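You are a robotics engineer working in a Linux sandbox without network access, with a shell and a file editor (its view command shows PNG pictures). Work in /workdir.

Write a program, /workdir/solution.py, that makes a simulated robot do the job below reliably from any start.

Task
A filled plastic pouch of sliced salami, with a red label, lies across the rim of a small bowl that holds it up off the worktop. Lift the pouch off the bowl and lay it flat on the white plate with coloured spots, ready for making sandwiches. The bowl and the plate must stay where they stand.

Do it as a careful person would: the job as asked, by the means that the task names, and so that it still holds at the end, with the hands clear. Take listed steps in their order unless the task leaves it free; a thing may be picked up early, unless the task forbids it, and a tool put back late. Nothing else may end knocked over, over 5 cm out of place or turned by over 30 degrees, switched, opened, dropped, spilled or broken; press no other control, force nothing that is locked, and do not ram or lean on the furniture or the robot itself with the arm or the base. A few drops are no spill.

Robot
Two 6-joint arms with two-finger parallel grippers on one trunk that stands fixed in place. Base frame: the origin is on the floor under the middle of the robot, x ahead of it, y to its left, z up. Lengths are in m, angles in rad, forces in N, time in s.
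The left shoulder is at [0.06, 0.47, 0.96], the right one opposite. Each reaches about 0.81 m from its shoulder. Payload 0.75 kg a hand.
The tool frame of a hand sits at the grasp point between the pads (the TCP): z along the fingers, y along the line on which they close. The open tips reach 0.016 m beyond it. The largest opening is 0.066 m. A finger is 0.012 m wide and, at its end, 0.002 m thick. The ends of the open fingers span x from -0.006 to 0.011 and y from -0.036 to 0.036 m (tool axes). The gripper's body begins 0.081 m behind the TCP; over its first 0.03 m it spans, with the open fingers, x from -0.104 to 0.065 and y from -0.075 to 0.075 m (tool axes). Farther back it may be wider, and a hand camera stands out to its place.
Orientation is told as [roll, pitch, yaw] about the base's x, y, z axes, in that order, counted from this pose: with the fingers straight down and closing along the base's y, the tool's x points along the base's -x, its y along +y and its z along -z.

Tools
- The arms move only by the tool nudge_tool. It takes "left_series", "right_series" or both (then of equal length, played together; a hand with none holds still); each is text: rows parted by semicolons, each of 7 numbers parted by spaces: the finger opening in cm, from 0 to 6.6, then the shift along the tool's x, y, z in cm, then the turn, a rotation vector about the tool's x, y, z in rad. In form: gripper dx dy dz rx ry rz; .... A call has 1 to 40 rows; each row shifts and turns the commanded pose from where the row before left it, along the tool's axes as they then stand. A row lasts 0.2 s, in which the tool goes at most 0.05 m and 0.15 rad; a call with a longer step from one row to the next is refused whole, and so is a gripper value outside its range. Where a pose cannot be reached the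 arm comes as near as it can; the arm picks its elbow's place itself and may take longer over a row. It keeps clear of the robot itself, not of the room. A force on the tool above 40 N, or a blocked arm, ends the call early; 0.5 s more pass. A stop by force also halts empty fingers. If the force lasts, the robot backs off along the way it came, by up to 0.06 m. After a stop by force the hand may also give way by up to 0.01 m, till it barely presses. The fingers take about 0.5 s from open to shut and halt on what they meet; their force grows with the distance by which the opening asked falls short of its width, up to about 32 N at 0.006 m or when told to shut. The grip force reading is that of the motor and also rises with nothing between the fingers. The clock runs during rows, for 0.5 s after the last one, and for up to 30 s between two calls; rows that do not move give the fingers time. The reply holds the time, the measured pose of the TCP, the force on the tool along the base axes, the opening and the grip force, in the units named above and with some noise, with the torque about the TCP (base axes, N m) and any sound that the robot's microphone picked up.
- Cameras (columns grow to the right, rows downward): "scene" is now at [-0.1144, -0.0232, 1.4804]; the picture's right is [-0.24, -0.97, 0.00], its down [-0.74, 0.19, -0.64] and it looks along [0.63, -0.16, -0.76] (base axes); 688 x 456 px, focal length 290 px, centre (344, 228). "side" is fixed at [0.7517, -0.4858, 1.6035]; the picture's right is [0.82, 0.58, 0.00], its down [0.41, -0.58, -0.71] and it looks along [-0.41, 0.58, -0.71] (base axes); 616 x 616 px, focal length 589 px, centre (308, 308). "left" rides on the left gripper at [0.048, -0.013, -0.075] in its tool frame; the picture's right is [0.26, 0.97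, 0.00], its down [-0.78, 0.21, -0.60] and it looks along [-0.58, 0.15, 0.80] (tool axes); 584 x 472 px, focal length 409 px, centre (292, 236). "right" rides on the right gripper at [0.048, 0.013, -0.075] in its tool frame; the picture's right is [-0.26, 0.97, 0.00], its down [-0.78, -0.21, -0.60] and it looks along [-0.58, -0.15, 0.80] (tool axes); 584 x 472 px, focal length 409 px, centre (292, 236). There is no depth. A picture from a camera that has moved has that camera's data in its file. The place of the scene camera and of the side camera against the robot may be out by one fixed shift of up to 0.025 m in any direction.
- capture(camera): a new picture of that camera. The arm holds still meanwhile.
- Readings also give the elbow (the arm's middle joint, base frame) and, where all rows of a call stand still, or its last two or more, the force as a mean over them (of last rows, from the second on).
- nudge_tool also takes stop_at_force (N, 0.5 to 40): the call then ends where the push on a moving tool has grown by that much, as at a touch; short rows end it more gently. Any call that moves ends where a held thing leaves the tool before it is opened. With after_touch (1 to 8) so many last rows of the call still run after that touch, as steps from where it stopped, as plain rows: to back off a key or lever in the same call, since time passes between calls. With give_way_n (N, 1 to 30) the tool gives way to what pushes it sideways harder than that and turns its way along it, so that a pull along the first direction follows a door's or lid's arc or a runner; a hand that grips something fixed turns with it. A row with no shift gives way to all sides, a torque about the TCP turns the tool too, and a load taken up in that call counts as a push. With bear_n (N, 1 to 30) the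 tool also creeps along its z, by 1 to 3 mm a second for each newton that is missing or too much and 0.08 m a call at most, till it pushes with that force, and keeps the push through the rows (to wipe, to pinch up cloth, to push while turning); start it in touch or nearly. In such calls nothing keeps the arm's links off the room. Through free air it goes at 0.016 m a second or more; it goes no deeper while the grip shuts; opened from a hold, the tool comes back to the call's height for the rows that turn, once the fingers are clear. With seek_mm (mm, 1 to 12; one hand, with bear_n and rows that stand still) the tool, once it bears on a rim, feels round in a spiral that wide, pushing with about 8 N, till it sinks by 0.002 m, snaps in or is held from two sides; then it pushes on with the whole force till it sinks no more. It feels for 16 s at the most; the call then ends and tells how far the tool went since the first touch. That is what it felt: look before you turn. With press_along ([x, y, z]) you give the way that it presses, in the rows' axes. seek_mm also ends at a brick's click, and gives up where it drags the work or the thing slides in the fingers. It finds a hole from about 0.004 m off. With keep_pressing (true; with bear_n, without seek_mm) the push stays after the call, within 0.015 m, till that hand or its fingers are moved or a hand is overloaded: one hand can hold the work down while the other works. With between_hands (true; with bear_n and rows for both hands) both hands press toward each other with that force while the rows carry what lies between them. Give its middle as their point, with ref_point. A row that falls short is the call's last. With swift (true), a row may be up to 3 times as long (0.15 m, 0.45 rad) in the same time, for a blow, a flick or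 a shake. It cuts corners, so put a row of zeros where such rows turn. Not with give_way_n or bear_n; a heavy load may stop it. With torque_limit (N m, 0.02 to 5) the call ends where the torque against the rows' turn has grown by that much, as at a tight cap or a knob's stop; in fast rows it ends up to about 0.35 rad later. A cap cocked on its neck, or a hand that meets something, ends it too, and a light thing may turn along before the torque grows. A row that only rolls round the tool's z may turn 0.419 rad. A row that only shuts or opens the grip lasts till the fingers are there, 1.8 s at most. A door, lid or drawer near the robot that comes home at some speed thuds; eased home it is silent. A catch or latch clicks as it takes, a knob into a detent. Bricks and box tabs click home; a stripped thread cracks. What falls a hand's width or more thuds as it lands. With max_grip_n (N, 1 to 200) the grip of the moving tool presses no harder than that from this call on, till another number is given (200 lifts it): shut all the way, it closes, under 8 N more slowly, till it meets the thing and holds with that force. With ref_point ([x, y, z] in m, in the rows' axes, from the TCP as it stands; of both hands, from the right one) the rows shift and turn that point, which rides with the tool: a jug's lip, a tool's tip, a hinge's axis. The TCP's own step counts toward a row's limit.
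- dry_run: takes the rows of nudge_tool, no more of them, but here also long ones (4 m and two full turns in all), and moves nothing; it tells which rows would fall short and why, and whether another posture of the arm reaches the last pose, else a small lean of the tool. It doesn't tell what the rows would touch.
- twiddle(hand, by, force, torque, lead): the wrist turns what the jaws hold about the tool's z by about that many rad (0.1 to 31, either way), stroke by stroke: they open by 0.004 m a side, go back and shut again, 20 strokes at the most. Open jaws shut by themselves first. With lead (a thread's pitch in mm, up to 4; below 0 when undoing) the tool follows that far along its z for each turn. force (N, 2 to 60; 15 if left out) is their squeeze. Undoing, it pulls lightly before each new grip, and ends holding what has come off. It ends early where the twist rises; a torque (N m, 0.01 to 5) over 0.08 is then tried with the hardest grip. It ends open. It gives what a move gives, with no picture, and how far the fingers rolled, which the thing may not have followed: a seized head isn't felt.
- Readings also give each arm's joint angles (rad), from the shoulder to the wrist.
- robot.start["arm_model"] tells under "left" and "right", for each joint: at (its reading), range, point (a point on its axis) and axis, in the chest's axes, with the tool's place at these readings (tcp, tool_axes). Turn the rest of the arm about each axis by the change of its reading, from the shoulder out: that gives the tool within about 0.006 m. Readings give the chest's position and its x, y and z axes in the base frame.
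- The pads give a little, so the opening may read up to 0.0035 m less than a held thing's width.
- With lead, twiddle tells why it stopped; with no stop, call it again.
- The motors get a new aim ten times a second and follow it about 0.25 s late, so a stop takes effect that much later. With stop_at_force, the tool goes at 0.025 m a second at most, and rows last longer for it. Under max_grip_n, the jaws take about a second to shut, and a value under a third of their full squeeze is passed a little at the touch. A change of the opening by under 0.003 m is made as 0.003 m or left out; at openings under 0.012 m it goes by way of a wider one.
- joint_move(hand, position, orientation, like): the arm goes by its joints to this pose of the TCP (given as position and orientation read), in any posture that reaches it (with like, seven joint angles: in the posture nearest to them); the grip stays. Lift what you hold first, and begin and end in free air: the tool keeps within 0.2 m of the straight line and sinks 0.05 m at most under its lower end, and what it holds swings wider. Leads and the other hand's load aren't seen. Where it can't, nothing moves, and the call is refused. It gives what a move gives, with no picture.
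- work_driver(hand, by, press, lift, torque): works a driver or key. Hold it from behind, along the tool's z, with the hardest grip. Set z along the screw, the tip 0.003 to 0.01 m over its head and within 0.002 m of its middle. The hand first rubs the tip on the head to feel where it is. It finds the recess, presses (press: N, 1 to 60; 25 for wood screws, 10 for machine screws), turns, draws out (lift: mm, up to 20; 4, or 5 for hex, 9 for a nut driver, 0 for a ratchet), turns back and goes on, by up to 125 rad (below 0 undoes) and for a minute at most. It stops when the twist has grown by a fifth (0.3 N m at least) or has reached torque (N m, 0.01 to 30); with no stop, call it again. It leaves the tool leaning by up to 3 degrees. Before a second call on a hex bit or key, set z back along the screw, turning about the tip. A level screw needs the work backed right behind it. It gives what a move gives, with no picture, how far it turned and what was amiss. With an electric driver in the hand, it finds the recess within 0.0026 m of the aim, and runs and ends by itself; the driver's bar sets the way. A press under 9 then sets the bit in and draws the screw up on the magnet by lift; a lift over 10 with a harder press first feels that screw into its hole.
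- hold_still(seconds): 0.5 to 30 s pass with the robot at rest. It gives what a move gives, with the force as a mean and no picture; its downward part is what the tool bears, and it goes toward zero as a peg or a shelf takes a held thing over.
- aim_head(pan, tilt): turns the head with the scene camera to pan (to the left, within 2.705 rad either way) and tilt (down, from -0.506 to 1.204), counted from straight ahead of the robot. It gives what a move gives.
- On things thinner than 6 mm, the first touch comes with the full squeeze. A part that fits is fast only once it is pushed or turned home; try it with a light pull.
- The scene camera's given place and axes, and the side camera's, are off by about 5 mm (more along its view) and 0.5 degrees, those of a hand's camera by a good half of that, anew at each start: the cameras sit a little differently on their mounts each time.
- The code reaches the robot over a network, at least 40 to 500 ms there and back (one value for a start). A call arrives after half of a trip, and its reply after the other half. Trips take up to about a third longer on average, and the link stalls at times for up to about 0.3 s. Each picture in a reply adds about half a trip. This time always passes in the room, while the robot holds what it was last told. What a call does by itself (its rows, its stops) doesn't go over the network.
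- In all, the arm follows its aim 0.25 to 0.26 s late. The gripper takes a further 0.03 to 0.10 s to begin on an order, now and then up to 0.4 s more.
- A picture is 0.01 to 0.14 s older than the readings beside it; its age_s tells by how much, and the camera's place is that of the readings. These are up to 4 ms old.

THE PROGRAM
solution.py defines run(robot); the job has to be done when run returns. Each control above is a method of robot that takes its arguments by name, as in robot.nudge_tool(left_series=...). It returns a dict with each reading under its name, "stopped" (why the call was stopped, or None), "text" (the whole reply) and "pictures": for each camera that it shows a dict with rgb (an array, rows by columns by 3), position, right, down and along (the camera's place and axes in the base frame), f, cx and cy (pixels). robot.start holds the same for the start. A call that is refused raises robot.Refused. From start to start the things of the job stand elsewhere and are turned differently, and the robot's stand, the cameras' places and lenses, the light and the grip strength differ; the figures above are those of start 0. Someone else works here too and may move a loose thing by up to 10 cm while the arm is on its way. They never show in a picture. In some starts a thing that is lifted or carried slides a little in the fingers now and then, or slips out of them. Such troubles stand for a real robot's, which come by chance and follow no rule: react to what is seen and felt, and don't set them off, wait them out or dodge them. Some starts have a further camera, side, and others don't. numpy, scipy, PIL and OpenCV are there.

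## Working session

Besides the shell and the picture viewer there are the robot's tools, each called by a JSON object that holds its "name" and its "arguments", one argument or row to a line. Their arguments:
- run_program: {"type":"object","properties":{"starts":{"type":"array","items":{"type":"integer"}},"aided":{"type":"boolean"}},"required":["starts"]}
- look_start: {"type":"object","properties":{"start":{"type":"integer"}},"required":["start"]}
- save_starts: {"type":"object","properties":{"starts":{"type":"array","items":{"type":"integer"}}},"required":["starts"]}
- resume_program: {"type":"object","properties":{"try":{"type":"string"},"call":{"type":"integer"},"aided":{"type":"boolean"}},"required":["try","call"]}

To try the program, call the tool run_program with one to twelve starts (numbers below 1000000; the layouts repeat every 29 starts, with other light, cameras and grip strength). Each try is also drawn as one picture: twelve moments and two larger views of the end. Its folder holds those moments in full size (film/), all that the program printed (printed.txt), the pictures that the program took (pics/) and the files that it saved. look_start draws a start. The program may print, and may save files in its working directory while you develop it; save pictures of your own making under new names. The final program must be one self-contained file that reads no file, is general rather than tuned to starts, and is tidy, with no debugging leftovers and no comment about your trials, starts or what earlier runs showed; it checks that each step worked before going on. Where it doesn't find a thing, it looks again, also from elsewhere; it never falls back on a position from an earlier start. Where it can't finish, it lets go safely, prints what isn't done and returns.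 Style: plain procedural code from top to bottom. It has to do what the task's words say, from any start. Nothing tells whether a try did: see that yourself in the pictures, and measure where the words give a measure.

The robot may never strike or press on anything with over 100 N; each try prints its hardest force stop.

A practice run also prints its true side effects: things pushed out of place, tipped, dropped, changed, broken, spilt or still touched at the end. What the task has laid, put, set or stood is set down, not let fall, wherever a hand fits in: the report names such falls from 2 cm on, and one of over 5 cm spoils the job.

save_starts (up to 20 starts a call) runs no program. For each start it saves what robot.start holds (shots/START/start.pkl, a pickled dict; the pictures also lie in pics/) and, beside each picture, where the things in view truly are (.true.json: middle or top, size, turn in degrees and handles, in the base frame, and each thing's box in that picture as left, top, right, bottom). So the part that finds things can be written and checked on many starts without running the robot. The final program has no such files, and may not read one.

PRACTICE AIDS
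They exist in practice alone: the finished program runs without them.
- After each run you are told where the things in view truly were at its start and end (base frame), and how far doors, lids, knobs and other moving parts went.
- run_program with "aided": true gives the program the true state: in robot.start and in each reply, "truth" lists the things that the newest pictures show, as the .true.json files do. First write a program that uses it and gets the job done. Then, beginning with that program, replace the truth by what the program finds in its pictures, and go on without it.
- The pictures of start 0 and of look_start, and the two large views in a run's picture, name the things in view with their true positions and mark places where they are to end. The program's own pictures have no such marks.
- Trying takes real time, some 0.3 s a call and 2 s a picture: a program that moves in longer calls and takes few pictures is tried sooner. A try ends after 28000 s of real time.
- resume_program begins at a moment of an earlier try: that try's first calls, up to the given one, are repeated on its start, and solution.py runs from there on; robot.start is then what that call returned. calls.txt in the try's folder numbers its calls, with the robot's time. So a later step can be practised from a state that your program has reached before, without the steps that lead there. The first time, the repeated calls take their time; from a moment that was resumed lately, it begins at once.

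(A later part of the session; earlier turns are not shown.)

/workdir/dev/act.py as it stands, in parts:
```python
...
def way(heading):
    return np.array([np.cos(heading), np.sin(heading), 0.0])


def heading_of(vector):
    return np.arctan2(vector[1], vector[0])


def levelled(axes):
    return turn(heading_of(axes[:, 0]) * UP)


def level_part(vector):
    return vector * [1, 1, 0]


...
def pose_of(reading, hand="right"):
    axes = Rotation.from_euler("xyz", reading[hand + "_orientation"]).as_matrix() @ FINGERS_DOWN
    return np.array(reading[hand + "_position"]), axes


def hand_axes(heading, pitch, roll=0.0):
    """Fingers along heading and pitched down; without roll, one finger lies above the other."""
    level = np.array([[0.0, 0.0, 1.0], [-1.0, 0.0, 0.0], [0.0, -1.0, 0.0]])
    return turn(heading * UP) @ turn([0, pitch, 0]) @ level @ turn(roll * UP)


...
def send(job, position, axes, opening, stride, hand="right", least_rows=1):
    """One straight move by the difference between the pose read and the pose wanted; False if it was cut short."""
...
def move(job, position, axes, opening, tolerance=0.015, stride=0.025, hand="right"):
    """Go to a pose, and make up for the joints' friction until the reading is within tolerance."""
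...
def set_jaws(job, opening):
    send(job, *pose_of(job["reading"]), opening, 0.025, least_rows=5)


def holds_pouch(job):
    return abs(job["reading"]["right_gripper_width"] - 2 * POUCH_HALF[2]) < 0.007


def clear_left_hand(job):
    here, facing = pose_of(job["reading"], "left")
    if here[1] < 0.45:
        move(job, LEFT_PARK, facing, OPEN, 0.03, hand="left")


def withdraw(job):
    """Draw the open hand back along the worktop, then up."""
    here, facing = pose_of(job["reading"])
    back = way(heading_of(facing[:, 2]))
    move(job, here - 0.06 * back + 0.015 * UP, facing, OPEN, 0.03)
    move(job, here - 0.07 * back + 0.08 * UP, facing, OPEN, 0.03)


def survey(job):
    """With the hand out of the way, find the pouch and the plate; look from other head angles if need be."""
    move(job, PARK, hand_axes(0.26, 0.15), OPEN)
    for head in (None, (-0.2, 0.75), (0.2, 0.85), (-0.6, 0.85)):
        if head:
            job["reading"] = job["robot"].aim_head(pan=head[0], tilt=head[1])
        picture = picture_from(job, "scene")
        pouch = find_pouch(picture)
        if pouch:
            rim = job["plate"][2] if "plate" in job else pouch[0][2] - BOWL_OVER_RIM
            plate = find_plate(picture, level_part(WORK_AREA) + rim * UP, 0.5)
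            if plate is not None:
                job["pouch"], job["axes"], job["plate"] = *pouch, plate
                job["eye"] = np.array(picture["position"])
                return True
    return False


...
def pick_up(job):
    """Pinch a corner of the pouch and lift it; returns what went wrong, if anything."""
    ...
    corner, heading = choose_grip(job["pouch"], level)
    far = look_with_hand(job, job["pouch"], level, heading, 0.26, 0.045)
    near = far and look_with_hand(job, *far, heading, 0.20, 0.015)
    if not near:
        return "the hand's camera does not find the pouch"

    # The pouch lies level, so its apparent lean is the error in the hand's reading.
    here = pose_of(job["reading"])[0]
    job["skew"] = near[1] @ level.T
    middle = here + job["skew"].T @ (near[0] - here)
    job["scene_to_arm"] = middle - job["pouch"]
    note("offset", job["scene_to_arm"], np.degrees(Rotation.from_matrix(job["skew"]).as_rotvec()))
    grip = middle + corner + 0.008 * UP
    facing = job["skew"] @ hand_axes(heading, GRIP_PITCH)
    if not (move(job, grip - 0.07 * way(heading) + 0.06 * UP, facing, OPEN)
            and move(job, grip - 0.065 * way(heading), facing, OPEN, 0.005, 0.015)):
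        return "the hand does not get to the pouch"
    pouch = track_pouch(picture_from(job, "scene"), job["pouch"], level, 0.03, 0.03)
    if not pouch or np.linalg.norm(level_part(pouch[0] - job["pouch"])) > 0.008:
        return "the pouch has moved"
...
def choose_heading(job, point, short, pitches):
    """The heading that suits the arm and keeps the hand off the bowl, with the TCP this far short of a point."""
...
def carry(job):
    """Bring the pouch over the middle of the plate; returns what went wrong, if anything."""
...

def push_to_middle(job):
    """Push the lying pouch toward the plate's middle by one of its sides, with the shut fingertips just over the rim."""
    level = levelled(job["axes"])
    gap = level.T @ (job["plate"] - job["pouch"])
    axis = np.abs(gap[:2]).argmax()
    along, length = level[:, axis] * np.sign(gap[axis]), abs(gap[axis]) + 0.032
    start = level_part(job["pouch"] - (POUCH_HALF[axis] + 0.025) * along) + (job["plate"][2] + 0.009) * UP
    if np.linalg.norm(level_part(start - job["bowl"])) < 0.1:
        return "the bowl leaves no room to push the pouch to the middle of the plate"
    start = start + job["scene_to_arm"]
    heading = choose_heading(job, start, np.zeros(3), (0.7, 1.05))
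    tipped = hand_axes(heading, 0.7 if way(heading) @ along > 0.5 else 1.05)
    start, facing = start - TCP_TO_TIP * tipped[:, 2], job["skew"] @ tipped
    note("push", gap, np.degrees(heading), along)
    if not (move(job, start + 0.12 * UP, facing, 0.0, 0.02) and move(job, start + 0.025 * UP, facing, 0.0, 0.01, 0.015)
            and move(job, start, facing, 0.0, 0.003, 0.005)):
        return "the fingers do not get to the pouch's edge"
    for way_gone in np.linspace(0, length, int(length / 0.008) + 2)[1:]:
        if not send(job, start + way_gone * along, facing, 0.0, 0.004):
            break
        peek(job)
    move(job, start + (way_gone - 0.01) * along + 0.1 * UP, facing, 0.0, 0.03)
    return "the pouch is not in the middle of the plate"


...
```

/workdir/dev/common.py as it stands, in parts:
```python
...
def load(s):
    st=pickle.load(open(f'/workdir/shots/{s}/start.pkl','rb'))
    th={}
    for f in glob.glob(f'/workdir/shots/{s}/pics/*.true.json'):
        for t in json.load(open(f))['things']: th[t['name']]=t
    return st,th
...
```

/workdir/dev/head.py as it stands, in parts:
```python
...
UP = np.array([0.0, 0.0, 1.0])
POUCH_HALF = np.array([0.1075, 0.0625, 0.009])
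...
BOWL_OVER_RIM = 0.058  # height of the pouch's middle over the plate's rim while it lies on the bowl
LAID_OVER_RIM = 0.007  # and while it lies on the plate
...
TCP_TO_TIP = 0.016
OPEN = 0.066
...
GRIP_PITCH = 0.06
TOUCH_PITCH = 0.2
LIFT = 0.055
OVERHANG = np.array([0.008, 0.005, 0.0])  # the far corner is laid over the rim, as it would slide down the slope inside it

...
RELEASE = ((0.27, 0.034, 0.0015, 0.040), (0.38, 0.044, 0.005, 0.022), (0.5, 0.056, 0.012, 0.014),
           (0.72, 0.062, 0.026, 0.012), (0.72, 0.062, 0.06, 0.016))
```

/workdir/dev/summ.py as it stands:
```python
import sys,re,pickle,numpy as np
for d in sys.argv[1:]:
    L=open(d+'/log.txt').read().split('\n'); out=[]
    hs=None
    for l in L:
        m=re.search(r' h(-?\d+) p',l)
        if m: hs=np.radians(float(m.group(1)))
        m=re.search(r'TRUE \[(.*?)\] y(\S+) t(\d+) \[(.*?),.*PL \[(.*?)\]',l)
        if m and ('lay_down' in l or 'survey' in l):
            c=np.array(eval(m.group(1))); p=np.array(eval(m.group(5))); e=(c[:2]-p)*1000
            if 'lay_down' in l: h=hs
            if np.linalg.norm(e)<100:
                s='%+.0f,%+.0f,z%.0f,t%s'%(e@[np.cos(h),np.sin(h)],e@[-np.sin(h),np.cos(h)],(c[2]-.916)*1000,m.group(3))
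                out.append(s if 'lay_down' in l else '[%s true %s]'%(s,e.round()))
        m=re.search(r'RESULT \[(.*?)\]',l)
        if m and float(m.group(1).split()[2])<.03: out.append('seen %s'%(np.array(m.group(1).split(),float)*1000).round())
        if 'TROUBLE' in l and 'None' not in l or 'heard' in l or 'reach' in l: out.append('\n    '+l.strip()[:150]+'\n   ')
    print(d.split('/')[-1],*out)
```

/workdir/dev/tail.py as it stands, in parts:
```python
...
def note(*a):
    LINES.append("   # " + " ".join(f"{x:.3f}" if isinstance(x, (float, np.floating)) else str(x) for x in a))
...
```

```bash
cd /workdir/runs; for d in 015_*; do echo == $d; grep -E "lay_down|RESULT|TROUBLE|offset" $d/log.txt | grep -v captu | cut -c1-150; done; ls 015_start59 015_start59/pics
```

```text
== 015_start59
   # offset [ 0.022 -0.01   0.002] [-1.581 -3.529 -2.397]
22 nudge  lay_down:442<transfer:505 t35.1 [ 0.435 -0.217  0.981] h-31 p7.3 w17.2 Fz3.8 
23 nudge  lay_down:442<transfer:505 t36.1 [ 0.433 -0.22   0.967] h-31 p7.8 w17.2 Fz3.6 
25 nudge  lay_down:452<transfer:505 t37.4 [ 0.432 -0.217  0.96 ] h-31 p11.2 w34.4 Fz-9.2 
27 nudge  lay_down:452<transfer:505 t39.3 [ 0.435 -0.218  0.965] h-31 p18.3 w44.8 Fz-9.0 
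29 nudge  lay_down:452<transfer:505 t41.6 [ 0.434 -0.218  0.962] h-31 p24.5 w56.0 Fz-7.6 
31 nudge  lay_down:452<transfer:505 t44.0 [ 0.429 -0.217  0.96 ] h-31 p37.4 w62.4 Fz-8.6 
33 nudge  lay_down:452<transfer:505 t45.7 [ 0.404 -0.199  0.969] h-30 p37.6 w62.4 Fz-6.8 
   # TROUBLE None
   # RESULT [-0.026  0.008  0.008] 1.036 [ 0.024 -0.007 -0.   ]
== 015_start60
   # offset [-0.009  0.009 -0.016] [ 0.866  2.257 -1.576]
23 nudge  lay_down:442<transfer:505 t41.8 [ 0.419 -0.172  0.971] h-22 p13.3 w17.3 Fz3.9 
24 nudge  lay_down:442<transfer:505 t42.8 [ 0.419 -0.17   0.954] h-22 p14.0 w17.3 Fz5.4 
26 nudge  lay_down:452<transfer:505 t44.3 [ 0.417 -0.17   0.942] h-22 p17.7 w34.6 Fz-10.7 
28 nudge  lay_down:452<transfer:505 t46.0 [ 0.421 -0.17   0.952] h-22 p24.4 w43.7 Fz-8.9 
30 nudge  lay_down:452<transfer:505 t47.6 [ 0.42  -0.17   0.947] h-22 p31.1 w56.2 Fz-9.9 
32 nudge  lay_down:452<transfer:505 t49.8 [ 0.414 -0.168  0.948] h-22 p43.8 w62.4 Fz-9.3 
34 nudge  lay_down:452<transfer:505 t51.7 [ 0.387 -0.153  0.955] h-21 p43.9 w62.4 Fz-6.3 
   # TROUBLE None
   # RESULT [-0.026  0.005  0.009] 1.046 [ 0.024 -0.004 -0.   ]
== 015_start62
   # offset [-0.018 -0.003 -0.012] [ 1.65   1.245 -1.878]
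22 nudge  lay_down:442<transfer:505 t46.2 [ 0.362 -0.308  0.965] h-51 p13.5 w17.2 Fz4.0 
23 nudge  lay_down:442<transfer:505 t47.6 [ 0.358 -0.305  0.954] h-50 p13.8 w17.2 Fz6.0 
25 nudge  lay_down:452<transfer:505 t49.9 [ 0.357 -0.307  0.951] h-51 p16.3 w33.7 Fz-7.6 
27 nudge  lay_down:452<transfer:505 t53.0 [ 0.36  -0.307  0.951] h-51 p24.3 w45.2 Fz-8.3 
29 nudge  lay_down:452<transfer:505 t55.5 [ 0.359 -0.306  0.948] h-51 p30.5 w56.4 Fz-8.7 
31 nudge  lay_down:452<transfer:505 t58.9 [ 0.356 -0.303  0.947] h-50 p43.4 w62.4 Fz-8.6 
33 nudge  lay_down:452<transfer:505 t61.6 [ 0.336 -0.278  0.959] h-49 p43.6 w62.4 Fz-5.3 
   # TROUBLE None
   # RESULT [-0.016  0.009  0.005] 5.947 [ 0.018 -0.011 -0.   ]
== 015_start65
   # offset [-0.005  0.02  -0.009] [ 3.108 -1.958  3.455]
20 nudge  lay_down:442<transfer:505 t40.0 [ 0.311 -0.23   0.975] h-25 p11.1 w17.7 Fz3.1 
21 nudge  lay_down:442<transfer:505 t41.3 [ 0.314 -0.228  0.964] h-24 p11.0 w17.7 Fz4.8 
23 nudge  lay_down:452<transfer:505 t43.3 [ 0.317 -0.228  0.964] h-25 p15.0 w34.2 Fz-9.7 
25 nudge  lay_down:452<transfer:505 t45.5 [ 0.316 -0.227  0.964] h-24 p21.1 w44.4 Fz-7.9 
27 nudge  lay_down:452<transfer:505 t48.2 [ 0.316 -0.227  0.959] h-23 p28.3 w56.7 Fz-8.1 
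29 nudge  lay_down:452<transfer:505 t51.5 [ 0.311 -0.226  0.96 ] h-22 p41.0 w62.7 Fz-7.2 
31 nudge  lay_down:452<transfer:505 t53.8 [ 0.283 -0.21   0.967] h-21 p40.9 w62.7 Fz-7.4 
   # TROUBLE None
   # RESULT [ 0.013 -0.016  0.004] 2.970 [-0.01   0.014 -0.   ]
== 015_start69
   # offset [-0.012 -0.014 -0.015] [0.392 2.69  1.584]
23 nudge  lay_down:442<transfer:505 t41.6 [ 0.259 -0.126  0.964] h-4 p13.7 w17.2 Fz2.6 
24 nudge  lay_down:442<transfer:505 t42.9 [ 0.261 -0.124  0.951] h-4 p14.3 w17.2 Fz2.4 
26 nudge  lay_down:452<transfer:505 t44.7 [ 0.263 -0.123  0.952] h-5 p18.0 w34.4 Fz-8.7 
28 nudge  lay_down:452<transfer:505 t46.8 [ 0.262 -0.123  0.95 ] h-4 p24.5 w43.7 Fz-9.5 
30 nudge  lay_down:452<transfer:505 t48.9 [ 0.262 -0.123  0.947] h-4 p31.4 w55.6 Fz-9.2 
32 nudge  lay_down:452<transfer:505 t51.6 [ 0.258 -0.122  0.948] h-4 p44.2 w61.7 Fz-6.9 
34 nudge  lay_down:452<transfer:505 t54.0 [ 0.224 -0.116  0.955] h-3 p43.9 w61.7 Fz-4.1 
   # TROUBLE None
   # RESULT [ 0.027 -0.012  0.001] 3.240 [-0.022  0.011 -0.   ]
== 015_start75
   # offset [-0.001 -0.024 -0.007] [ 1.159  3.203 -2.872]
21 nudge  lay_down:442<transfer:505 t33.7 [ 0.402 -0.199  0.966] h-29 p14.7 w17.2 Fz4.3 
22 nudge  lay_down:442<transfer:505 t34.6 [ 0.399 -0.197  0.95 ] h-29 p14.8 w17.2 Fz6.1 
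24 nudge  lay_down:452<transfer:505 t35.9 [ 0.398 -0.197  0.941] h-29 p18.4 w34.4 Fz-9.5 
26 nudge  lay_down:452<transfer:505 t37.8 [ 0.401 -0.197  0.945] h-29 p25.5 w44.7 Fz-9.2 
28 nudge  lay_down:452<transfer:505 t39.3 [ 0.4   -0.196  0.944] h-29 p32.0 w56.1 Fz-9.1 
30 nudge  lay_down:452<transfer:505 t41.3 [ 0.396 -0.193  0.943] h-29 p44.7 w62.4 Fz-9.0 
32 nudge  lay_down:452<transfer:505 t43.0 [ 0.369 -0.178  0.951] h-29 p44.6 w62.4 Fz-8.0 
   # TROUBLE None
   # RESULT [-0.023  0.008  0.008] 1.382 [ 0.022 -0.008 -0.   ]
== 015_start76
   # offset [ 0.012 -0.004 -0.009] [-2.149 -2.575  1.303]
21 nudge  lay_down:442<transfer:505 t43.5 [ 0.391 -0.108  0.98 ] h-8 p8.0 w17.5 Fz3.8 
22 nudge  lay_down:442<transfer:505 t44.9 [ 0.391 -0.107  0.961] h-8 p8.8 w17.5 Fz4.8 
24 nudge  lay_down:452<transfer:505 t47.1 [ 0.389 -0.105  0.951] h-8 p12.7 w34.6 Fz-9.9 
26 nudge  lay_down:452<transfer:505 t49.8 [ 0.391 -0.105  0.959] h-8 p19.2 w44.1 Fz-9.6 
28 nudge  lay_down:452<transfer:505 t52.3 [ 0.39  -0.106  0.956] h-9 p25.7 w56.2 Fz-10.3 
30 nudge  lay_down:452<transfer:505 t55.3 [ 0.387 -0.104  0.957] h-9 p38.6 w62.3 Fz-8.0 
32 nudge  lay_down:452<transfer:505 t58.0 [ 0.356 -0.095  0.966] h-8 p38.5 w62.3 Fz-4.0 
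   # TROUBLE None
   # RESULT [ 0.013 -0.006  0.011] 2.994 [-0.017  0.007 -0.   ]
== 015_start77
   # offset [-0.009 -0.001 -0.009] [-1.318  0.3   -2.319]
23 nudge  lay_down:442<transfer:505 t41.6 [ 0.494 -0.169  0.962] h-23 p10.6 w17.3 Fz3.8 
24 nudge  lay_down:442<transfer:505 t42.5 [ 0.492 -0.169  0.956] h-22 p11.1 w17.3 Fz1.8 
26 nudge  lay_down:452<transfer:505 t44.3 [ 0.489 -0.171  0.946] h-23 p15.6 w34.6 Fz-9.5 
28 nudge  lay_down:452<transfer:505 t46.8 [ 0.493 -0.17   0.955] h-23 p22.0 w44.8 Fz-9.0 
30 nudge  lay_down:452<transfer:505 t48.8 [ 0.492 -0.17   0.952] h-23 p28.2 w56.4 Fz-8.8 
32 nudge  lay_down:452<transfer:505 t52.0 [ 0.488 -0.168  0.953] h-23 p41.3 w62.4 Fz-9.0 
34 nudge  lay_down:452<transfer:505 t54.1 [ 0.46  -0.153  0.962] h-22 p40.9 w62.4 Fz-3.5 
   # TROUBLE None
   # RESULT [ 0.021 -0.015  0.005] 3.471 [-0.019  0.015 -0.   ]
015_start59:
calls.txt
film
film.png
log.pkl
log.txt
pics
printed.txt
solution.py

015_start59/pics:
000_left.json
000_left.png
000_right.json
000_right.png
000_scene.json
000_scene.png
000_side.json
000_side.png
002_scene.json
002_scene.png
005_right.json
005_right.png
009_right.json
009_right.png
013_scene.json
013_scene.png
022_scene.json
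022_scene.png
024_scene.json
024_scene.png
027_right.json
027_right.png
030_right.json
030_right.png
032_right.json
032_right.png
034_right.json
034_right.png
037_right.json
037_right.png
039_right.json
039_right.png
045_scene.json
045_scene.png
```

```bash
cd /workdir/dev; cat > t_slide.py <<'E'
import glob,pickle,numpy as np
from scipy.spatial.transform import Rotation as R
for d in sorted(glob.glob('../runs/01[1234]_*')):
    log=pickle.load(open(d+'/log.pkl','rb')); out=[]
    last=None
    for t,r in log:
        if 'right_position' in r: last=r
        if r.get('call')=='capture' and last and abs(last['right_gripper_width']-.0175)<.004:
            T={x['name']:x for x in r.get('truth',[])}
            if 'sliced meat pack' not in T: continue
            p=T['sliced meat pack']; A=R.from_euler('xyz',last['right_orientation']).as_matrix()@np.diag([-1,1,-1.])
            h=np.arctan2(A[1,2],A[0,2]); e=np.array(p['centre'])-last['right_position']
            out.append('(%.0f %.0f %.0f y%.0f t%s w%.1f)'%(1000*(e[0]*np.cos(h)+e[1]*np.sin(h)),1000*(-e[0]*np.sin(h)+e[1]*np.cos(h)),e[2]*1000,p['yaw']-np.degrees(h),p['tilt'],last['right_gripper_width']*1000))
    print(d[8:],*out)
E
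python3 t_slide.py; cat ../runs/015_start59/calls.txt | cut -c1-150 | head -20; grep -rl "not on its rim" /workdir 2>/dev/null | head
```

```text
011_start0 (102 -21 -9 y-26 t2 w17.3) (111 -29 -12 y-31 t4 w17.3) (109 -29 -25 y-31 t11 w17.3)
011_start11 (107 -17 1 y-26 t3 w17.3) (114 -10 4 y-25 t3 w17.3) (114 -9 -10 y-25 t12 w17.3)
011_start4 (89 3 -1 y-22 t3 w17.2) (88 0 -6 y-22 t6 w17.2) (86 2 -15 y-22 t11 w17.5)
011_start7 (108 -31 -11 y-27 t3 w17.3) (112 -23 -18 y-28 t7 w17.3) (110 -25 -26 y-29 t13 w17.3)
012_start1 (92 12 -14 y-22 t4 w17.5) (100 5 -12 y-21 t5 w17.5) (100 2 -28 y-23 t11 w17.5)
012_start10 (98 -10 -9 y-25 t3 w17.3) (99 -13 -4 y-25 t3 w17.3) (96 -14 -20 y-25 t8 w17.3)
012_start12 (97 -33 -17 y-27 t4 w17.5) (105 -39 -14 y-30 t4 w17.5) (103 -39 -24 y-30 t8 w17.5)
012_start2 (99 6 -2 y-24 t4 w17.5) (97 6 -2 y-23 t4 w17.5) (97 7 -16 y-24 t12 w17.5)
012_start3 (107 -27 -4 y-27 t3 w17.4) (108 -20 -12 y-27 t7 w17.4) (106 -20 -19 y-27 t12 w17.6)
012_start4 (90 2 -1 y-22 t3 w17.2) (96 -4 -10 y-24 t8 w17.2) (96 -3 -16 y-24 t10 w17.5)
012_start5 (88 9 -7 y-22 t3 w17.2) (89 2 -7 y-22 t3 w17.2) (85 3 -22 y-22 t10 w17.2)
012_start6 (96 -5 -9 y-23 t3 w17.3) (98 -8 -15 y-23 t6 w17.3) (96 -7 -25 y-25 t12 w17.5)
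012_start8 (98 -1 -4 y-24 t3 w17.3) (98 -4 -4 y-24 t3 w17.3) (97 -2 -17 y-24 t10 w17.3)
012_start9 (104 -30 -10 y-27 t3 w17.4) (107 -25 -10 y-27 t3 w17.4) (105 -25 -20 y-27 t10 w17.4)
013_start13 (104 0 -0 y-24 t4 w17.5) (103 -1 -2 y-23 t3 w17.5) (100 0 -16 y-24 t10 w17.5)
013_start14 (97 2 -3 y-23 t3 w17.3) (104 3 -4 y-24 t5 w17.3) (103 3 -16 y-24 t12 w17.3)
013_start15 (103 -12 2 y-25 t3 w17.3) (102 -7 -1 y-26 t5 w17.3) (102 -5 -13 y-25 t12 w17.3)
013_start16 (102 -17 -16 y-26 t3 w17.3) (104 -19 -16 y-27 t3 w17.3) (103 -19 -29 y-28 t10 w17.3)
013_start30 (86 6 -13 y-22 t4 w17.1) (89 -1 -10 y-21 t4 w17.1) (86 -1 -25 y-22 t10 w17.1)
013_start34 (86 6 -8 y-21 t4 w17.5) (86 -0 -10 y-22 t4 w17.5) (83 0 -21 y-22 t10 w17.5)
013_start35 (94 -2 -8 y-24 t3 w17.1) (95 -3 -13 y-24 t5 w17.1) (98 -8 -24 y-26 t11 w17.5)
013_start41 (96 -29 -16 y-27 t4 w17.4) (105 -28 -13 y-28 t4 w17.4) (102 -30 -23 y-28 t8 w17.4)
014_start1 (94 12 -13 y-22 t4 w17.5) (96 4 -10 y-22 t4 w17.5) (94 3 -26 y-22 t10 w17.5)
014_start16 (102 -21 -16 y-26 t3 w17.3) (107 -22 -18 y-27 t3 w17.3) (105 -23 -30 y-28 t11 w17.3)
014_start17 (93 12 4 y-21 t3 w17.5) (95 11 1 y-21 t6 w17.5) (94 13 -10 y-21 t11 w17.5)
014_start18 (93 -5 -9 y-24 t3 w17.3) (93 -8 -8 y-25 t2 w17.3) (91 -8 -20 y-26 t10 w17.3)
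014_start19 (97 6 -2 y-22 t3 w17.3) (96 5 -0 y-22 t3 w17.3) (94 5 -14 y-22 t10 w17.3)
014_start33 (93 6 -2 y-22 t3 w17.4) (92 3 -7 y-22 t6 w17.4) (90 4 -16 y-22 t11 w17.4)
014_start40 (106 -18 1 y-26 t3 w17.4) (107 -10 7 y-25 t2 w17.4) (108 -9 -7 y-25 t10 w17.4)
014_start41 (96 -29 -17 y-27 t4 w17.4) (104 -27 -13 y-28 t4 w17.4) (102 -29 -23 y-28 t8 w17.4)
1 5.0 s nudge_tool
2 5.0 s capture
3 9.2 s nudge_tool
4 10.0 s nudge_tool
5 10.1 s capture
6 11.8 s nudge_tool
7 12.6 s nudge_tool
8 12.6 s capture
9 16.6 s nudge_tool
10 18.1 s nudge_tool
11 18.2 s capture
12 20.3 s nudge_tool
13 21.1 s nudge_tool
14 22.4 s nudge_tool
15 24.2 s nudge_tool
16 26.0 s nudge_tool
17 27.4 s nudge_tool
18 28.3 s nudge_tool
19 28.4 s capture
20 32.0 s nudge_tool
```

```bash
cd /workdir/dev; python3 - <<'E'
h=open('head.py').read()
h=h.replace("np.array([0.008, 0.005, 0.0])","np.array([0.015, 0.005, 0.0])")
h=h.replace("(0.72, 0.062, 0.026, 0.012), (0.72, 0.062, 0.06, 0.016))","(0.66, 0.062, 0.026, 0.012), (0.66, 0.062, 0.06, 0.016))")
open('head.py','w').write(h)
a=open('act.py').read()
i=a.index('def push_to_middle(job):')
a=a[:i]+'''def let_go(job):
    """If the hand still holds the pouch, put it back on the bowl; then draw the open hand back and up."""
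    if "grip" in job and holds_pouch(job):
        grip, facing = job["grip"]
        grip = grip - 0.012 * way(heading_of(facing[:, 2]))  # keeps the lower finger outside the bowl's rim
        move(job, grip + LIFT * UP, facing, 0.0, 0.008, 0.02)
        move(job, grip, facing, 0.0, 0.004, 0.01)
        set_jaws(job, OPEN)
    here, facing = pose_of(job["reading"])
    back = way(heading_of(facing[:, 2]))
    move(job, here - 0.06 * back + 0.015 * UP, facing, OPEN, 0.03)
    move(job, here - 0.07 * back + 0.08 * UP, facing, OPEN, 0.03)


def transfer(job):
    """Take the pouch off the bowl and lay it down, anew if a step fails; returns what is not done, if anything."""
    if not survey(job):
        return "the pouch or the plate is not to be found"
    for _ in range(4):
        trouble = pick_up(job) or carry(job) or lay_down(job)
        note("TROUBLE", trouble)
        if trouble:
            print("Looking again, as " + trouble + ".")
        let_go(job)
        if not survey(job):
            return "the pouch is not to be seen on the plate"
        note("RESULT", job["pouch"] - job["plate"], np.degrees(np.arccos(job["axes"][2, 2])), off_middle(job))
        if job["pouch"][2] - job["plate"][2] < BOWL_OVER_RIM / 2:
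            return None
    return "the pouch is still on the bowl"


def off_middle(job):
    """From the lying pouch to the plate's middle; its known height makes up for the camera's poor sense of depth."""
    sight = job["pouch"] - job["eye"]
    return level_part(job["plate"] - job["eye"] - sight * (job["plate"][2] + LAID_OVER_RIM - job["eye"][2]) / sight[2])


def push_to_middle(job):
    """Push the lying pouch by one of its sides, with the shut fingertips just over the rim; False if there is no way."""
    level = levelled(job["axes"])
    gap = level.T @ off_middle(job)
    axis = np.abs(gap).argmax()
    along, length = level[:, axis] * np.sign(gap[axis]), abs(gap[axis]) + 0.028
    start = job["plate"] - level @ gap - (POUCH_HALF[axis] + 0.025) * along + 0.009 * UP
    if "bowl" not in job or np.linalg.norm(level_part(start - job["bowl"])) < 0.1:
        return False
    start = start + job["scene_to_arm"]
    heading = choose_heading(job, start, np.zeros(3), (0.7, 1.05))
    tipped = hand_axes(heading, 0.7 if way(heading) @ along > 0.5 else 1.05)
    start, facing = start - TCP_TO_TIP * tipped[:, 2], job["skew"] @ tipped
    note("push", gap, np.degrees(heading), along)
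    arrived = (move(job, start + 0.12 * UP, facing, 0.0, 0.02) and move(job, start + 0.025 * UP, facing, 0.0, 0.01, 0.015)
               and move(job, start, facing, 0.0, 0.003, 0.005))
    for way_gone in np.linspace(0, length, int(length / 0.008) + 2)[1:]:
        arrived = arrived and send(job, start + way_gone * along, facing, 0.0, 0.004)
    here = pose_of(job["reading"])[0]
    move(job, level_part(here - 0.01 * along) + (start[2] + 0.12) * UP, facing, 0.0, 0.03)
    return arrived


def settle(job):
    """See that the pouch lies flat in the plate, and centre it if need be; returns what is not done, if anything."""
    for _ in range(2):
        if not CENTRED < np.linalg.norm(off_middle(job)) < 0.08:
            break
        pushed = push_to_middle(job)
        if not survey(job):
            return "the pouch is not to be seen on the plate"
        note("RESULT", job["pouch"] - job["plate"], np.degrees(np.arccos(job["axes"][2, 2])), off_middle(job))
        if not pushed:
            break
    miss = np.linalg.norm(off_middle(job))
    if miss > 0.045:
        return f"the pouch lies {miss:.2f} m from the middle of the plate"
    if job["axes"][2, 2] < np.cos(0.2):
        return "the pouch does not lie flat"
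    return None


def run(robot):
    job = {"robot": robot, "reading": robot.start}
    try:
        clear_left_hand(job)
        trouble = transfer(job) or settle(job)
    except robot.Refused as refusal:
        trouble = f"the robot refused a call: {refusal}"
        let_go(job)
    print("Not done: " + trouble + "." if trouble else "Done: the pouch lies flat on the spotted plate.")
'''
i=a.index('def withdraw(job):'); j=a.index('def survey(job):')
a=a[:i]+a[j:]
a=a.replace('''    job["skew"] = near[1] @ level.T
    middle''','''    job["skew"] = near[1] @ level.T
    if Rotation.from_matrix(job["skew"]).magnitude() > 0.25:
        return "the pouch does not lie as it was seen"
    middle''')
open('act.py','w').write(a)
h=open('head.py').read()
h=h.replace("TOUCH_PITCH = 0.2\n","TOUCH_PITCH = 0.2\nCENTRED = 0.033\n")
open('head.py','w').write(h)
E
grep -h "# offset" ../runs/01*/log.txt | python3 -c "
import sys,re,numpy as np
v=[np.array(re.findall(r'\[(.*?)\]',l)[1].split(),float) for l in sys.stdin]
n=np.linalg.norm(v,axis=1);print(len(n),n.max(),np.percentile(n,90))"
cat > inject.py <<'E'


_survey, _lay_down, STATE = survey, lay_down, {"survey": 0, "lay": 0}
def survey(job):
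    ok = _survey(job)
    STATE["survey"] += 1
    if STATE["survey"] == 1:
        job["pouch"] = job["pouch"] + [0.04, 0.06, 0]
    if STATE["survey"] in (2, 3):
        job["plate"] = job["plate"] + [-0.05, -0.085, 0]
    return ok
def lay_down(job):
    STATE["lay"] += 1
    if STATE["lay"] == 1:
        return "INJECTED"
    return _lay_down(job)
E
cat head.py see_body.py act.py inject.py tail.py > ../solution.py; python3 -c "import ast;ast.parse(open('../solution.py').read())"
```

```text
38 8.766041866201643 5.662132590395941
```

{"name": "run_program", "arguments": {
  "starts": [4,12,17],
  "aided": true
}}

```text
start 4: the program ran to its end; ended at 117 s after 82 calls; force stops 0; side effects: none; picture: runs/016_start4/film.png
truly, at the start (base frame, m): sliced meat pack middle [0.45, 0.03, 0.967], turned 0.0 degrees; spotted plate middle [0.435, -0.389, 0.899], turned 161.0 degrees; sandwich pack cover middle [0.651, 0.524, 0.939], turned -82.0 degrees; cheese sandwich middle [0.654, 0.525, 0.915]; sandwich pack middle [0.655, 0.525, 0.894], turned -82.0 degrees; sandwich pack cover middle [0.656, 0.635, 0.939], turned -96.0 degrees; ham sandwich middle [0.66, 0.635, 0.916]; sandwich pack middle [0.66, 0.635, 0.894], turned -96.0 degrees; side plate middle [0.7, 0.35, 0.9], turned -90.0 degrees; microwave door middle [0.625, -0.652, 1.043], turned to 0.0 degrees (shut 0.0, open 98.0); cereal bowl middle [0.45, 0.03, 0.924], turned -90.0 degrees; mug middle [0.62, 0.765, 0.937], turned -140.0 degrees
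truly, at the end (base frame, m): sliced meat pack middle [0.448, -0.414, 0.914], turned -64.0 degrees; spotted plate middle [0.435, -0.389, 0.899], turned 161.0 degrees; sandwich pack cover middle [0.651, 0.524, 0.939], turned -82.0 degrees; cheese sandwich middle [0.654, 0.525, 0.915]; cereal bowl middle [0.45, 0.03, 0.924], turned -90.0 degrees; sandwich pack middle [0.655, 0.525, 0.894], turned -82.0 degrees; sandwich pack cover middle [0.656, 0.635, 0.939], turned -96.0 degrees; ham sandwich middle [0.66, 0.635, 0.916]; sandwich pack middle [0.66, 0.635, 0.894], turned -96.0 degrees; side plate middle [0.7, 0.35, 0.9], turned -90.0 degrees; mug middle [0.62, 0.765, 0.937], turned -140.0 degrees
truly, parts that move: microwave door turns from 0 (shut) to 98 (open) degrees: 0 at the start, 0 to 0 on the way, 0 at the end
Looking again, as the pouch has moved.
Looking again, as INJECTED.
Done: the pouch lies flat on the spotted plate.

start 12: the program ran to its end; ended at 140 s after 77 calls; force stops 0; side effects: none; picture: runs/016_start12/film.png
truly, at the start (base frame, m): sliced meat pack middle [0.5, 0.08, 0.967], turned 0.0 degrees; spotted plate middle [0.462, -0.321, 0.899], turned 178.0 degrees; sandwich pack cover middle [0.706, 0.685, 0.939], turned -96.0 degrees; sandwich pack cover middle [0.701, 0.574, 0.939], turned -82.0 degrees; ham sandwich middle [0.71, 0.685, 0.916]; cheese sandwich middle [0.704, 0.575, 0.915]; mug middle [0.67, 0.815, 0.937], turned -140.0 degrees; sandwich pack middle [0.71, 0.685, 0.894], turned -96.0 degrees; sandwich pack middle [0.705, 0.575, 0.894], turned -82.0 degrees; cereal bowl middle [0.5, 0.08, 0.924], turned -90.0 degrees
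truly, at the end (base frame, m): sliced meat pack middle [0.47, -0.334, 0.915], turned -56.0 degrees; spotted plate middle [0.462, -0.321, 0.899], turned 178.0 degrees; sandwich pack cover middle [0.706, 0.685, 0.939], turned -96.0 degrees; sandwich pack cover middle [0.701, 0.574, 0.939], turned -82.0 degrees; ham sandwich middle [0.71, 0.685, 0.916]; cheese sandwich middle [0.704, 0.575, 0.915]; mug middle [0.67, 0.815, 0.937], turned -140.0 degrees; sandwich pack middle [0.71, 0.685, 0.894], turned -96.0 degrees; sandwich pack middle [0.705, 0.575, 0.894], turned -82.0 degrees; cereal bowl middle [0.5, 0.08, 0.924], turned -90.0 degrees
truly, parts that move: microwave door turns from 0 (shut) to 98 (open) degrees: 0 at the start, 0 to 0 on the way, 0 at the end
Looking again, as the pouch has moved.
Looking again, as INJECTED.
Done: the pouch lies flat on the spotted plate.

start 17: the program ran to its end; ended at 139 s after 77 calls; force stops 0; side effects: none; picture: runs/016_start17/film.png
truly, at the start (base frame, m): sliced meat pack middle [0.4, 0.08, 0.967], turned 0.0 degrees; spotted plate middle [0.487, -0.237, 0.899], turned -170.0 degrees; sandwich pack cover middle [0.606, 0.685, 0.939], turned -96.0 degrees; ham sandwich middle [0.61, 0.685, 0.916]; sandwich pack cover middle [0.601, 0.574, 0.939], turned -82.0 degrees; cheese sandwich middle [0.605, 0.574, 0.915]; mug middle [0.57, 0.815, 0.937], turned -140.0 degrees; sandwich pack middle [0.61, 0.685, 0.894], turned -96.0 degrees; sandwich pack middle [0.605, 0.575, 0.894], turned -82.0 degrees; cereal bowl middle [0.4, 0.08, 0.924], turned -90.0 degrees; lid middle [0.75, 0.78, 1.1], turned -90.0 degrees; still water bottle middle [0.75, 0.78, 0.996], turned -90.0 degrees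; toaster browning dial middle [0.582, 0.99, 0.928], turned to 100.0 degrees (shut 0.0, open 250.0); side plate middle [0.65, 0.4, 0.9], turned -90.0 degrees; tumbler middle [0.77, 0.66, 0.936], turned -90.0 degrees; top drawer middle [0.447, 0.73, 0.643], slid to 0.0 (shut 0.0, open 0.38)
truly, at the end (base frame, m): sliced meat pack middle [0.509, -0.255, 0.914], turned -45.0 degrees; spotted plate middle [0.487, -0.237, 0.899], turned -170.0 degrees; sandwich pack cover middle [0.606, 0.685, 0.939], turned -96.0 degrees; ham sandwich middle [0.61, 0.685, 0.916]; sandwich pack cover middle [0.601, 0.574, 0.939], turned -82.0 degrees; cheese sandwich middle [0.605, 0.574, 0.915]; mug middle [0.57, 0.815, 0.937], turned -140.0 degrees; sandwich pack middle [0.61, 0.685, 0.894], turned -96.0 degrees; sandwich pack middle [0.605, 0.575, 0.894], turned -82.0 degrees; cereal bowl middle [0.4, 0.08, 0.924], turned -90.0 degrees; lid middle [0.75, 0.78, 1.1], turned -90.0 degrees; still water bottle middle [0.75, 0.78, 0.996], turned -90.0 degrees; toaster browning dial middle [0.582, 0.99, 0.928], turned to 100.0 degrees (shut 0.0, open 250.0); side plate middle [0.65, 0.4, 0.9], turned -90.0 degrees; tumbler middle [0.77, 0.66, 0.936], turned -90.0 degrees; top drawer middle [0.447, 0.73, 0.643], slid to 0.0 (shut 0.0, open 0.38)
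truly, parts that move: toaster browning dial turns from 0 (shut) to 250 (open) degrees: 100 at the start, 100 to 100 on the way, 100 at the end; top drawer slides from 0 (shut) to 380 (open) mm: 0 at the start, 0 to 0 on the way, 0 at the end
Looking again, as the pouch has moved.
Looking again, as INJECTED.
Done: the pouch lies flat on the spotted plate.
```

```bash
cd /workdir/dev; python3 summ.py ../runs/016_*; for s in 4 12 17; do echo == $s; grep -E "TRUE|# plate|TROUBLE|let_go" ../runs/016_start$s/log.txt | grep -v "lay_down\|look_with" | sed -e 's/ captu//' | cut -c1-175; done
```

```text
016_start12 
    # TROUBLE the pouch has moved
    
    # TROUBLE INJECTED
    +8,+1,z25,t8 +8,+2,z16,t7 +7,+3,z14,t6 +7,+3,z10,t4 +13,-7,z-1,t2 +13,-7,z-1,t2 [+13,-7,z-1,t2 true [  8. -13.]] seen [ 12. -16.   5.]
016_start17 
    # TROUBLE the pouch has moved
    
    # TROUBLE INJECTED
    +11,+6,z24,t11 +10,+5,z15,t7 +13,+6,z16,t8 +12,+5,z13,t6 +28,-5,z-2,t3 +28,-5,z-2,t3 [+28,-5,z-2,t3 true [ 22. -18.]] seen [ 24. -19.   6.]
016_start4 
    # TROUBLE the pouch has moved
    
    # TROUBLE INJECTED
    +7,+7,z22,t11 +7,+6,z18,t8 +7,+7,z17,t8 +10,+5,z12,t5 +27,-8,z-2,t3 +27,-8,z-2,t3 [+27,-8,z-2,t3 true [ 13. -25.]] seen [ 15. -26.   5.]
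== 4
2 scene survey:314<survey:545<transfer TRUE [0.45, 0.03, 0.967] y0.0 t0 [0.958, 0.976] PL [0.435, -0.389] BO [0.45, 0.03]
   # plate 0.425 0.992 [ 0.457 -0.393  0.911] 0.126
10 scene pick_up:374<transfer:471 TRUE [0.45, 0.03, 0.967] y0.0 t0 [0.958, 0.976] PL [0.435, -0.389] BO [0.45, 0.03]
   # TROUBLE the pouch has moved
11 nudge  let_go:462<transfer:475 t20.1 [ 0.257 -0.056  0.967] h22 p4.1 w65.9 Fz-8.2 
12 nudge  let_go:463<transfer:475 t21.4 [ 0.246 -0.065  1.046] h22 p3.7 w65.9 Fz-10.4 
15 scene survey:314<survey:545<transfer TRUE [0.45, 0.03, 0.967] y0.0 t0 [0.958, 0.976] PL [0.435, -0.389] BO [0.45, 0.03]
   # plate 0.425 0.992 [ 0.457 -0.393  0.911] 0.126
24 scene pick_up:374<transfer:471 TRUE [0.45, 0.03, 0.967] y0.0 t0 [0.958, 0.976] PL [0.435, -0.389] BO [0.45, 0.03]
32 scene look_at_load:392<carry:419<tra TRUE [0.451, 0.026, 1.022] y0.0 t3 [1.007, 1.038] PL [0.435, -0.389] BO [0.45, 0.03]
   # plate 0.261 0.575 [ 0.457 -0.393  0.911] 0.127
34 scene look_at_load:392<carry:419<tra TRUE [0.453, -0.385, 1.017] y-69.0 t7 [0.992, 1.041] PL [0.435, -0.389] BO [0.45, 0.03]
   # plate 0.052 0.317 [ 0.457 -0.392  0.911] 0.127
   # TROUBLE INJECTED
35 nudge  let_go:457<transfer:475 t58.0 [ 0.358 -0.02   1.032] h21 p2.8 w17.2 Fz2.0 
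36 nudge  let_go:457<transfer:475 t58.8 [ 0.357 -0.011  1.024] h23 p3.7 w17.2 Fz2.1 
37 nudge  let_go:458<transfer:475 t60.5 [ 0.359 -0.007  0.974] h23 p3.4 w17.2 Fz5.9 
38 nudge  let_go:458<transfer:475 t61.3 [ 0.358 -0.01   0.971] h22 p3.2 w17.2 Fz5.8 
39 nudge  set_jaws:295<let_go:459<transf t63.0 [ 0.358 -0.011  0.968] h22 p3.4 w65.9 Fz5.0 
40 nudge  let_go:462<transfer:475 t64.2 [ 0.305 -0.032  0.967] h22 p4.5 w65.9 Fz-8.7 
41 nudge  let_go:463<transfer:475 t65.6 [ 0.291 -0.041  1.045] h22 p3.4 w65.9 Fz-9.8 
44 scene survey:314<survey:545<transfer TRUE [0.443, 0.027, 0.967] y1.0 t0 [0.958, 0.976] PL [0.435, -0.389] BO [0.45, 0.03]
   # plate 0.424 0.992 [ 0.457 -0.393  0.911] 0.126
53 scene pick_up:374<transfer:471 TRUE [0.443, 0.027, 0.967] y1.0 t0 [0.958, 0.976] PL [0.435, -0.389] BO [0.45, 0.03]
62 scene look_at_load:392<carry:419<tra TRUE [0.444, 0.025, 1.022] y0.0 t3 [1.006, 1.037] PL [0.435, -0.389] BO [0.45, 0.03]
   # plate 0.273 0.600 [ 0.457 -0.393  0.911] 0.127
64 scene look_at_load:392<carry:419<tra TRUE [0.447, -0.385, 1.018] y-69.0 t7 [0.995, 1.041] PL [0.435, -0.389] BO [0.45, 0.03]
   # plate 0.042 0.308 [ 0.455 -0.392  0.911] 0.125
   # TROUBLE None
78 nudge  let_go:462<transfer:475 t112.0 [ 0.32  -0.253  0.978] h-45 p40.3 w65.9 Fz-2.3 
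79 nudge  let_go:463<transfer:475 t113.2 [ 0.314 -0.244  1.022] h-48 p39.6 w65.9 Fz-9.0 
82 scene survey:314<survey:545<transfer TRUE [0.448, -0.414, 0.914] y-64.0 t3 [0.899, 0.928] PL [0.435, -0.389] BO [0.45, 0.03]
   # plate 0.333 0.817 [ 0.457 -0.393  0.911] 0.126
== 12
2 scene survey:314<survey:545<transfer TRUE [0.5, 0.08, 0.967] y0.0 t0 [0.958, 0.976] PL [0.462, -0.321] BO [0.5, 0.08]
   # plate 0.409 0.992 [ 0.48  -0.327  0.911] 0.126
10 scene pick_up:374<transfer:471 TRUE [0.5, 0.08, 0.967] y0.0 t0 [0.958, 0.976] PL [0.462, -0.321] BO [0.5, 0.08]
   # TROUBLE the pouch has moved
11 nudge  let_go:462<transfer:475 t24.3 [0.288 0.015 0.979] h27 p1.2 w65.9 Fz-7.0 
12 nudge  let_go:463<transfer:475 t26.0 [0.276 0.003 1.057] h27 p0.5 w65.9 Fz-8.0 
14 scene survey:314<survey:545<transfer TRUE [0.5, 0.08, 0.967] y0.0 t0 [0.958, 0.976] PL [0.462, -0.321] BO [0.5, 0.08]
   # plate 0.409 0.992 [ 0.48  -0.327  0.911] 0.126
22 scene pick_up:374<transfer:471 TRUE [0.5, 0.08, 0.967] y0.0 t0 [0.958, 0.976] PL [0.462, -0.321] BO [0.5, 0.08]
30 scene look_at_load:392<carry:419<tra TRUE [0.5, 0.081, 1.02] y0.0 t4 [1.002, 1.038] PL [0.462, -0.321] BO [0.5, 0.08]
   # plate 0.253 0.583 [ 0.48  -0.327  0.911] 0.126
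32 scene look_at_load:392<carry:419<tra TRUE [0.46, -0.325, 1.027] y-57.0 t4 [1.01, 1.044] PL [0.462, -0.321] BO [0.5, 0.08]
   # plate 0.109 0.200 [ 0.522 -0.332  0.911] 0.124
   # TROUBLE INJECTED
33 nudge  let_go:457<transfer:475 t67.4 [0.387 0.054 1.046] h27 p-0.2 w17.5 Fz-0.2 
34 nudge  let_go:457<transfer:475 t68.8 [0.389 0.061 1.036] h27 p0.1 w17.5 Fz1.5 
35 nudge  let_go:458<transfer:475 t71.0 [0.389 0.064 0.989] h28 p-0.2 w17.5 Fz3.2 
36 nudge  let_go:458<transfer:475 t72.1 [0.388 0.062 0.984] h28 p-0.2 w17.5 Fz5.6 
37 nudge  set_jaws:295<let_go:459<transf t75.0 [0.388 0.061 0.981] h28 p0.2 w65.5 Fz4.1 
38 nudge  let_go:462<transfer:475 t76.5 [0.337 0.036 0.978] h28 p1.5 w65.5 Fz-6.6 
39 nudge  let_go:463<transfer:475 t78.2 [0.326 0.025 1.059] h28 p0.4 w65.5 Fz-7.4 
41 scene survey:314<survey:545<transfer TRUE [0.499, 0.07, 0.967] y-2.0 t0 [0.958, 0.976] PL [0.462, -0.321] BO [0.5, 0.08]
   # plate 0.409 0.992 [ 0.48  -0.327  0.911] 0.126
49 scene pick_up:374<transfer:471 TRUE [0.499, 0.07, 0.967] y-2.0 t0 [0.958, 0.976] PL [0.462, -0.321] BO [0.5, 0.08]
57 scene look_at_load:392<carry:419<tra TRUE [0.499, 0.072, 1.021] y-2.0 t4 [1.003, 1.038] PL [0.462, -0.321] BO [0.5, 0.08]
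   # plate 0.268 0.600 [ 0.48  -0.327  0.911] 0.126
59 scene look_at_load:392<carry:419<tra TRUE [0.464, -0.328, 1.026] y-57.0 t4 [1.009, 1.043] PL [0.462, -0.321] BO [0.5, 0.08]
   # plate 0.107 0.200 [ 0.521 -0.333  0.911] 0.122
   # TROUBLE None
73 nudge  let_go:462<transfer:475 t134.2 [ 0.309 -0.191  0.986] h-29 p29.6 w65.9 Fz-5.5 
74 nudge  let_go:463<transfer:475 t135.7 [ 0.3   -0.186  1.045] h-30 p29.2 w65.9 Fz-8.4 
77 scene survey:314<survey:545<transfer TRUE [0.47, -0.334, 0.915] y-56.0 t2 [0.903, 0.927] PL [0.462, -0.321] BO [0.5, 0.08]
   # plate 0.300 0.825 [ 0.48  -0.327  0.911] 0.126
== 17
2 scene survey:314<survey:545<transfer TRUE [0.4, 0.08, 0.967] y0.0 t0 [0.958, 0.976] PL [0.487, -0.237] BO [0.4, 0.08]
   # plate 0.426 0.992 [ 0.506 -0.239  0.925] 0.126
9 scene pick_up:374<transfer:471 TRUE [0.4, 0.08, 0.967] y0.0 t0 [0.958, 0.976] PL [0.487, -0.237] BO [0.4, 0.08]
   # TROUBLE the pouch has moved
10 nudge  let_go:462<transfer:475 t23.0 [ 0.205 -0.013  0.963] h21 p6.3 w66.0 Fz-8.5 
11 nudge  let_go:463<transfer:475 t24.7 [ 0.193 -0.02   1.04 ] h21 p6.1 w66.0 Fz-9.2 
13 scene survey:314<survey:545<transfer TRUE [0.4, 0.08, 0.967] y0.0 t0 [0.958, 0.976] PL [0.487, -0.237] BO [0.4, 0.08]
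   # plate 0.426 0.992 [ 0.506 -0.239  0.925] 0.126
21 scene pick_up:374<transfer:471 TRUE [0.4, 0.08, 0.967] y0.0 t0 [0.958, 0.976] PL [0.487, -0.237] BO [0.4, 0.08]
29 scene look_at_load:392<carry:419<tra TRUE [0.401, 0.078, 1.023] y0.0 t3 [1.007, 1.039] PL [0.487, -0.237] BO [0.4, 0.08]
   # plate 0.424 0.992 [ 0.506 -0.239  0.925] 0.126
31 scene look_at_load:392<carry:419<tra TRUE [0.507, -0.233, 1.026] y-50.0 t4 [1.007, 1.044] PL [0.487, -0.237] BO [0.4, 0.08]
   # plate 0.087 0.233 [ 0.616 -0.23   0.925] 0.129
   # TROUBLE INJECTED
32 nudge  let_go:457<transfer:475 t65.6 [0.31  0.021 1.031] h20 p5.1 w17.5 Fz1.0 
33 nudge  let_go:457<transfer:475 t66.7 [0.308 0.029 1.02 ] h21 p5.7 w17.5 Fz0.6 
34 nudge  let_go:458<transfer:475 t68.7 [0.308 0.037 0.969] h22 p5.6 w17.5 Fz4.5 
35 nudge  let_go:458<transfer:475 t70.0 [0.307 0.031 0.964] h21 p5.5 w17.5 Fz3.9 
36 nudge  set_jaws:295<let_go:459<transf t72.1 [0.307 0.03  0.963] h21 p5.7 w66.0 Fz3.5 
37 nudge  let_go:462<transfer:475 t73.5 [0.252 0.01  0.962] h21 p6.2 w66.0 Fz-7.1 
38 nudge  let_go:463<transfer:475 t75.2 [ 0.242 -0.002  1.04 ] h21 p5.9 w66.0 Fz-9.4 
40 scene survey:314<survey:545<transfer TRUE [0.387, 0.078, 0.967] y2.0 t0 [0.958, 0.976] PL [0.487, -0.237] BO [0.4, 0.08]
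   # plate 0.426 0.992 [ 0.506 -0.239  0.925] 0.126
49 scene pick_up:374<transfer:471 TRUE [0.387, 0.078, 0.967] y2.0 t0 [0.958, 0.976] PL [0.487, -0.237] BO [0.4, 0.08]
57 scene look_at_load:392<carry:419<tra TRUE [0.39, 0.073, 1.023] y1.0 t3 [1.007, 1.039] PL [0.487, -0.237] BO [0.4, 0.08]
   # plate 0.424 0.992 [ 0.506 -0.239  0.925] 0.126
59 scene look_at_load:392<carry:419<tra TRUE [0.506, -0.234, 1.023] y-50.0 t5 [1.003, 1.043] PL [0.487, -0.237] BO [0.4, 0.08]
   # plate 0.089 0.208 [ 0.616 -0.23   0.925] 0.128
   # TROUBLE None
73 nudge  let_go:462<transfer:475 t132.7 [ 0.333 -0.155  0.964] h-30 p40.6 w65.6 Fz-8.6 
74 nudge  let_go:463<transfer:475 t134.4 [ 0.324 -0.152  1.028] h-29 p40.6 w65.6 Fz-9.9 
77 scene survey:314<survey:545<transfer TRUE [0.509, -0.255, 0.914] y-45.0 t3 [0.9, 0.928] PL [0.487, -0.237] BO [0.4, 0.08]
   # plate 0.336 0.825 [ 0.506 -0.239  0.925] 0.126
```

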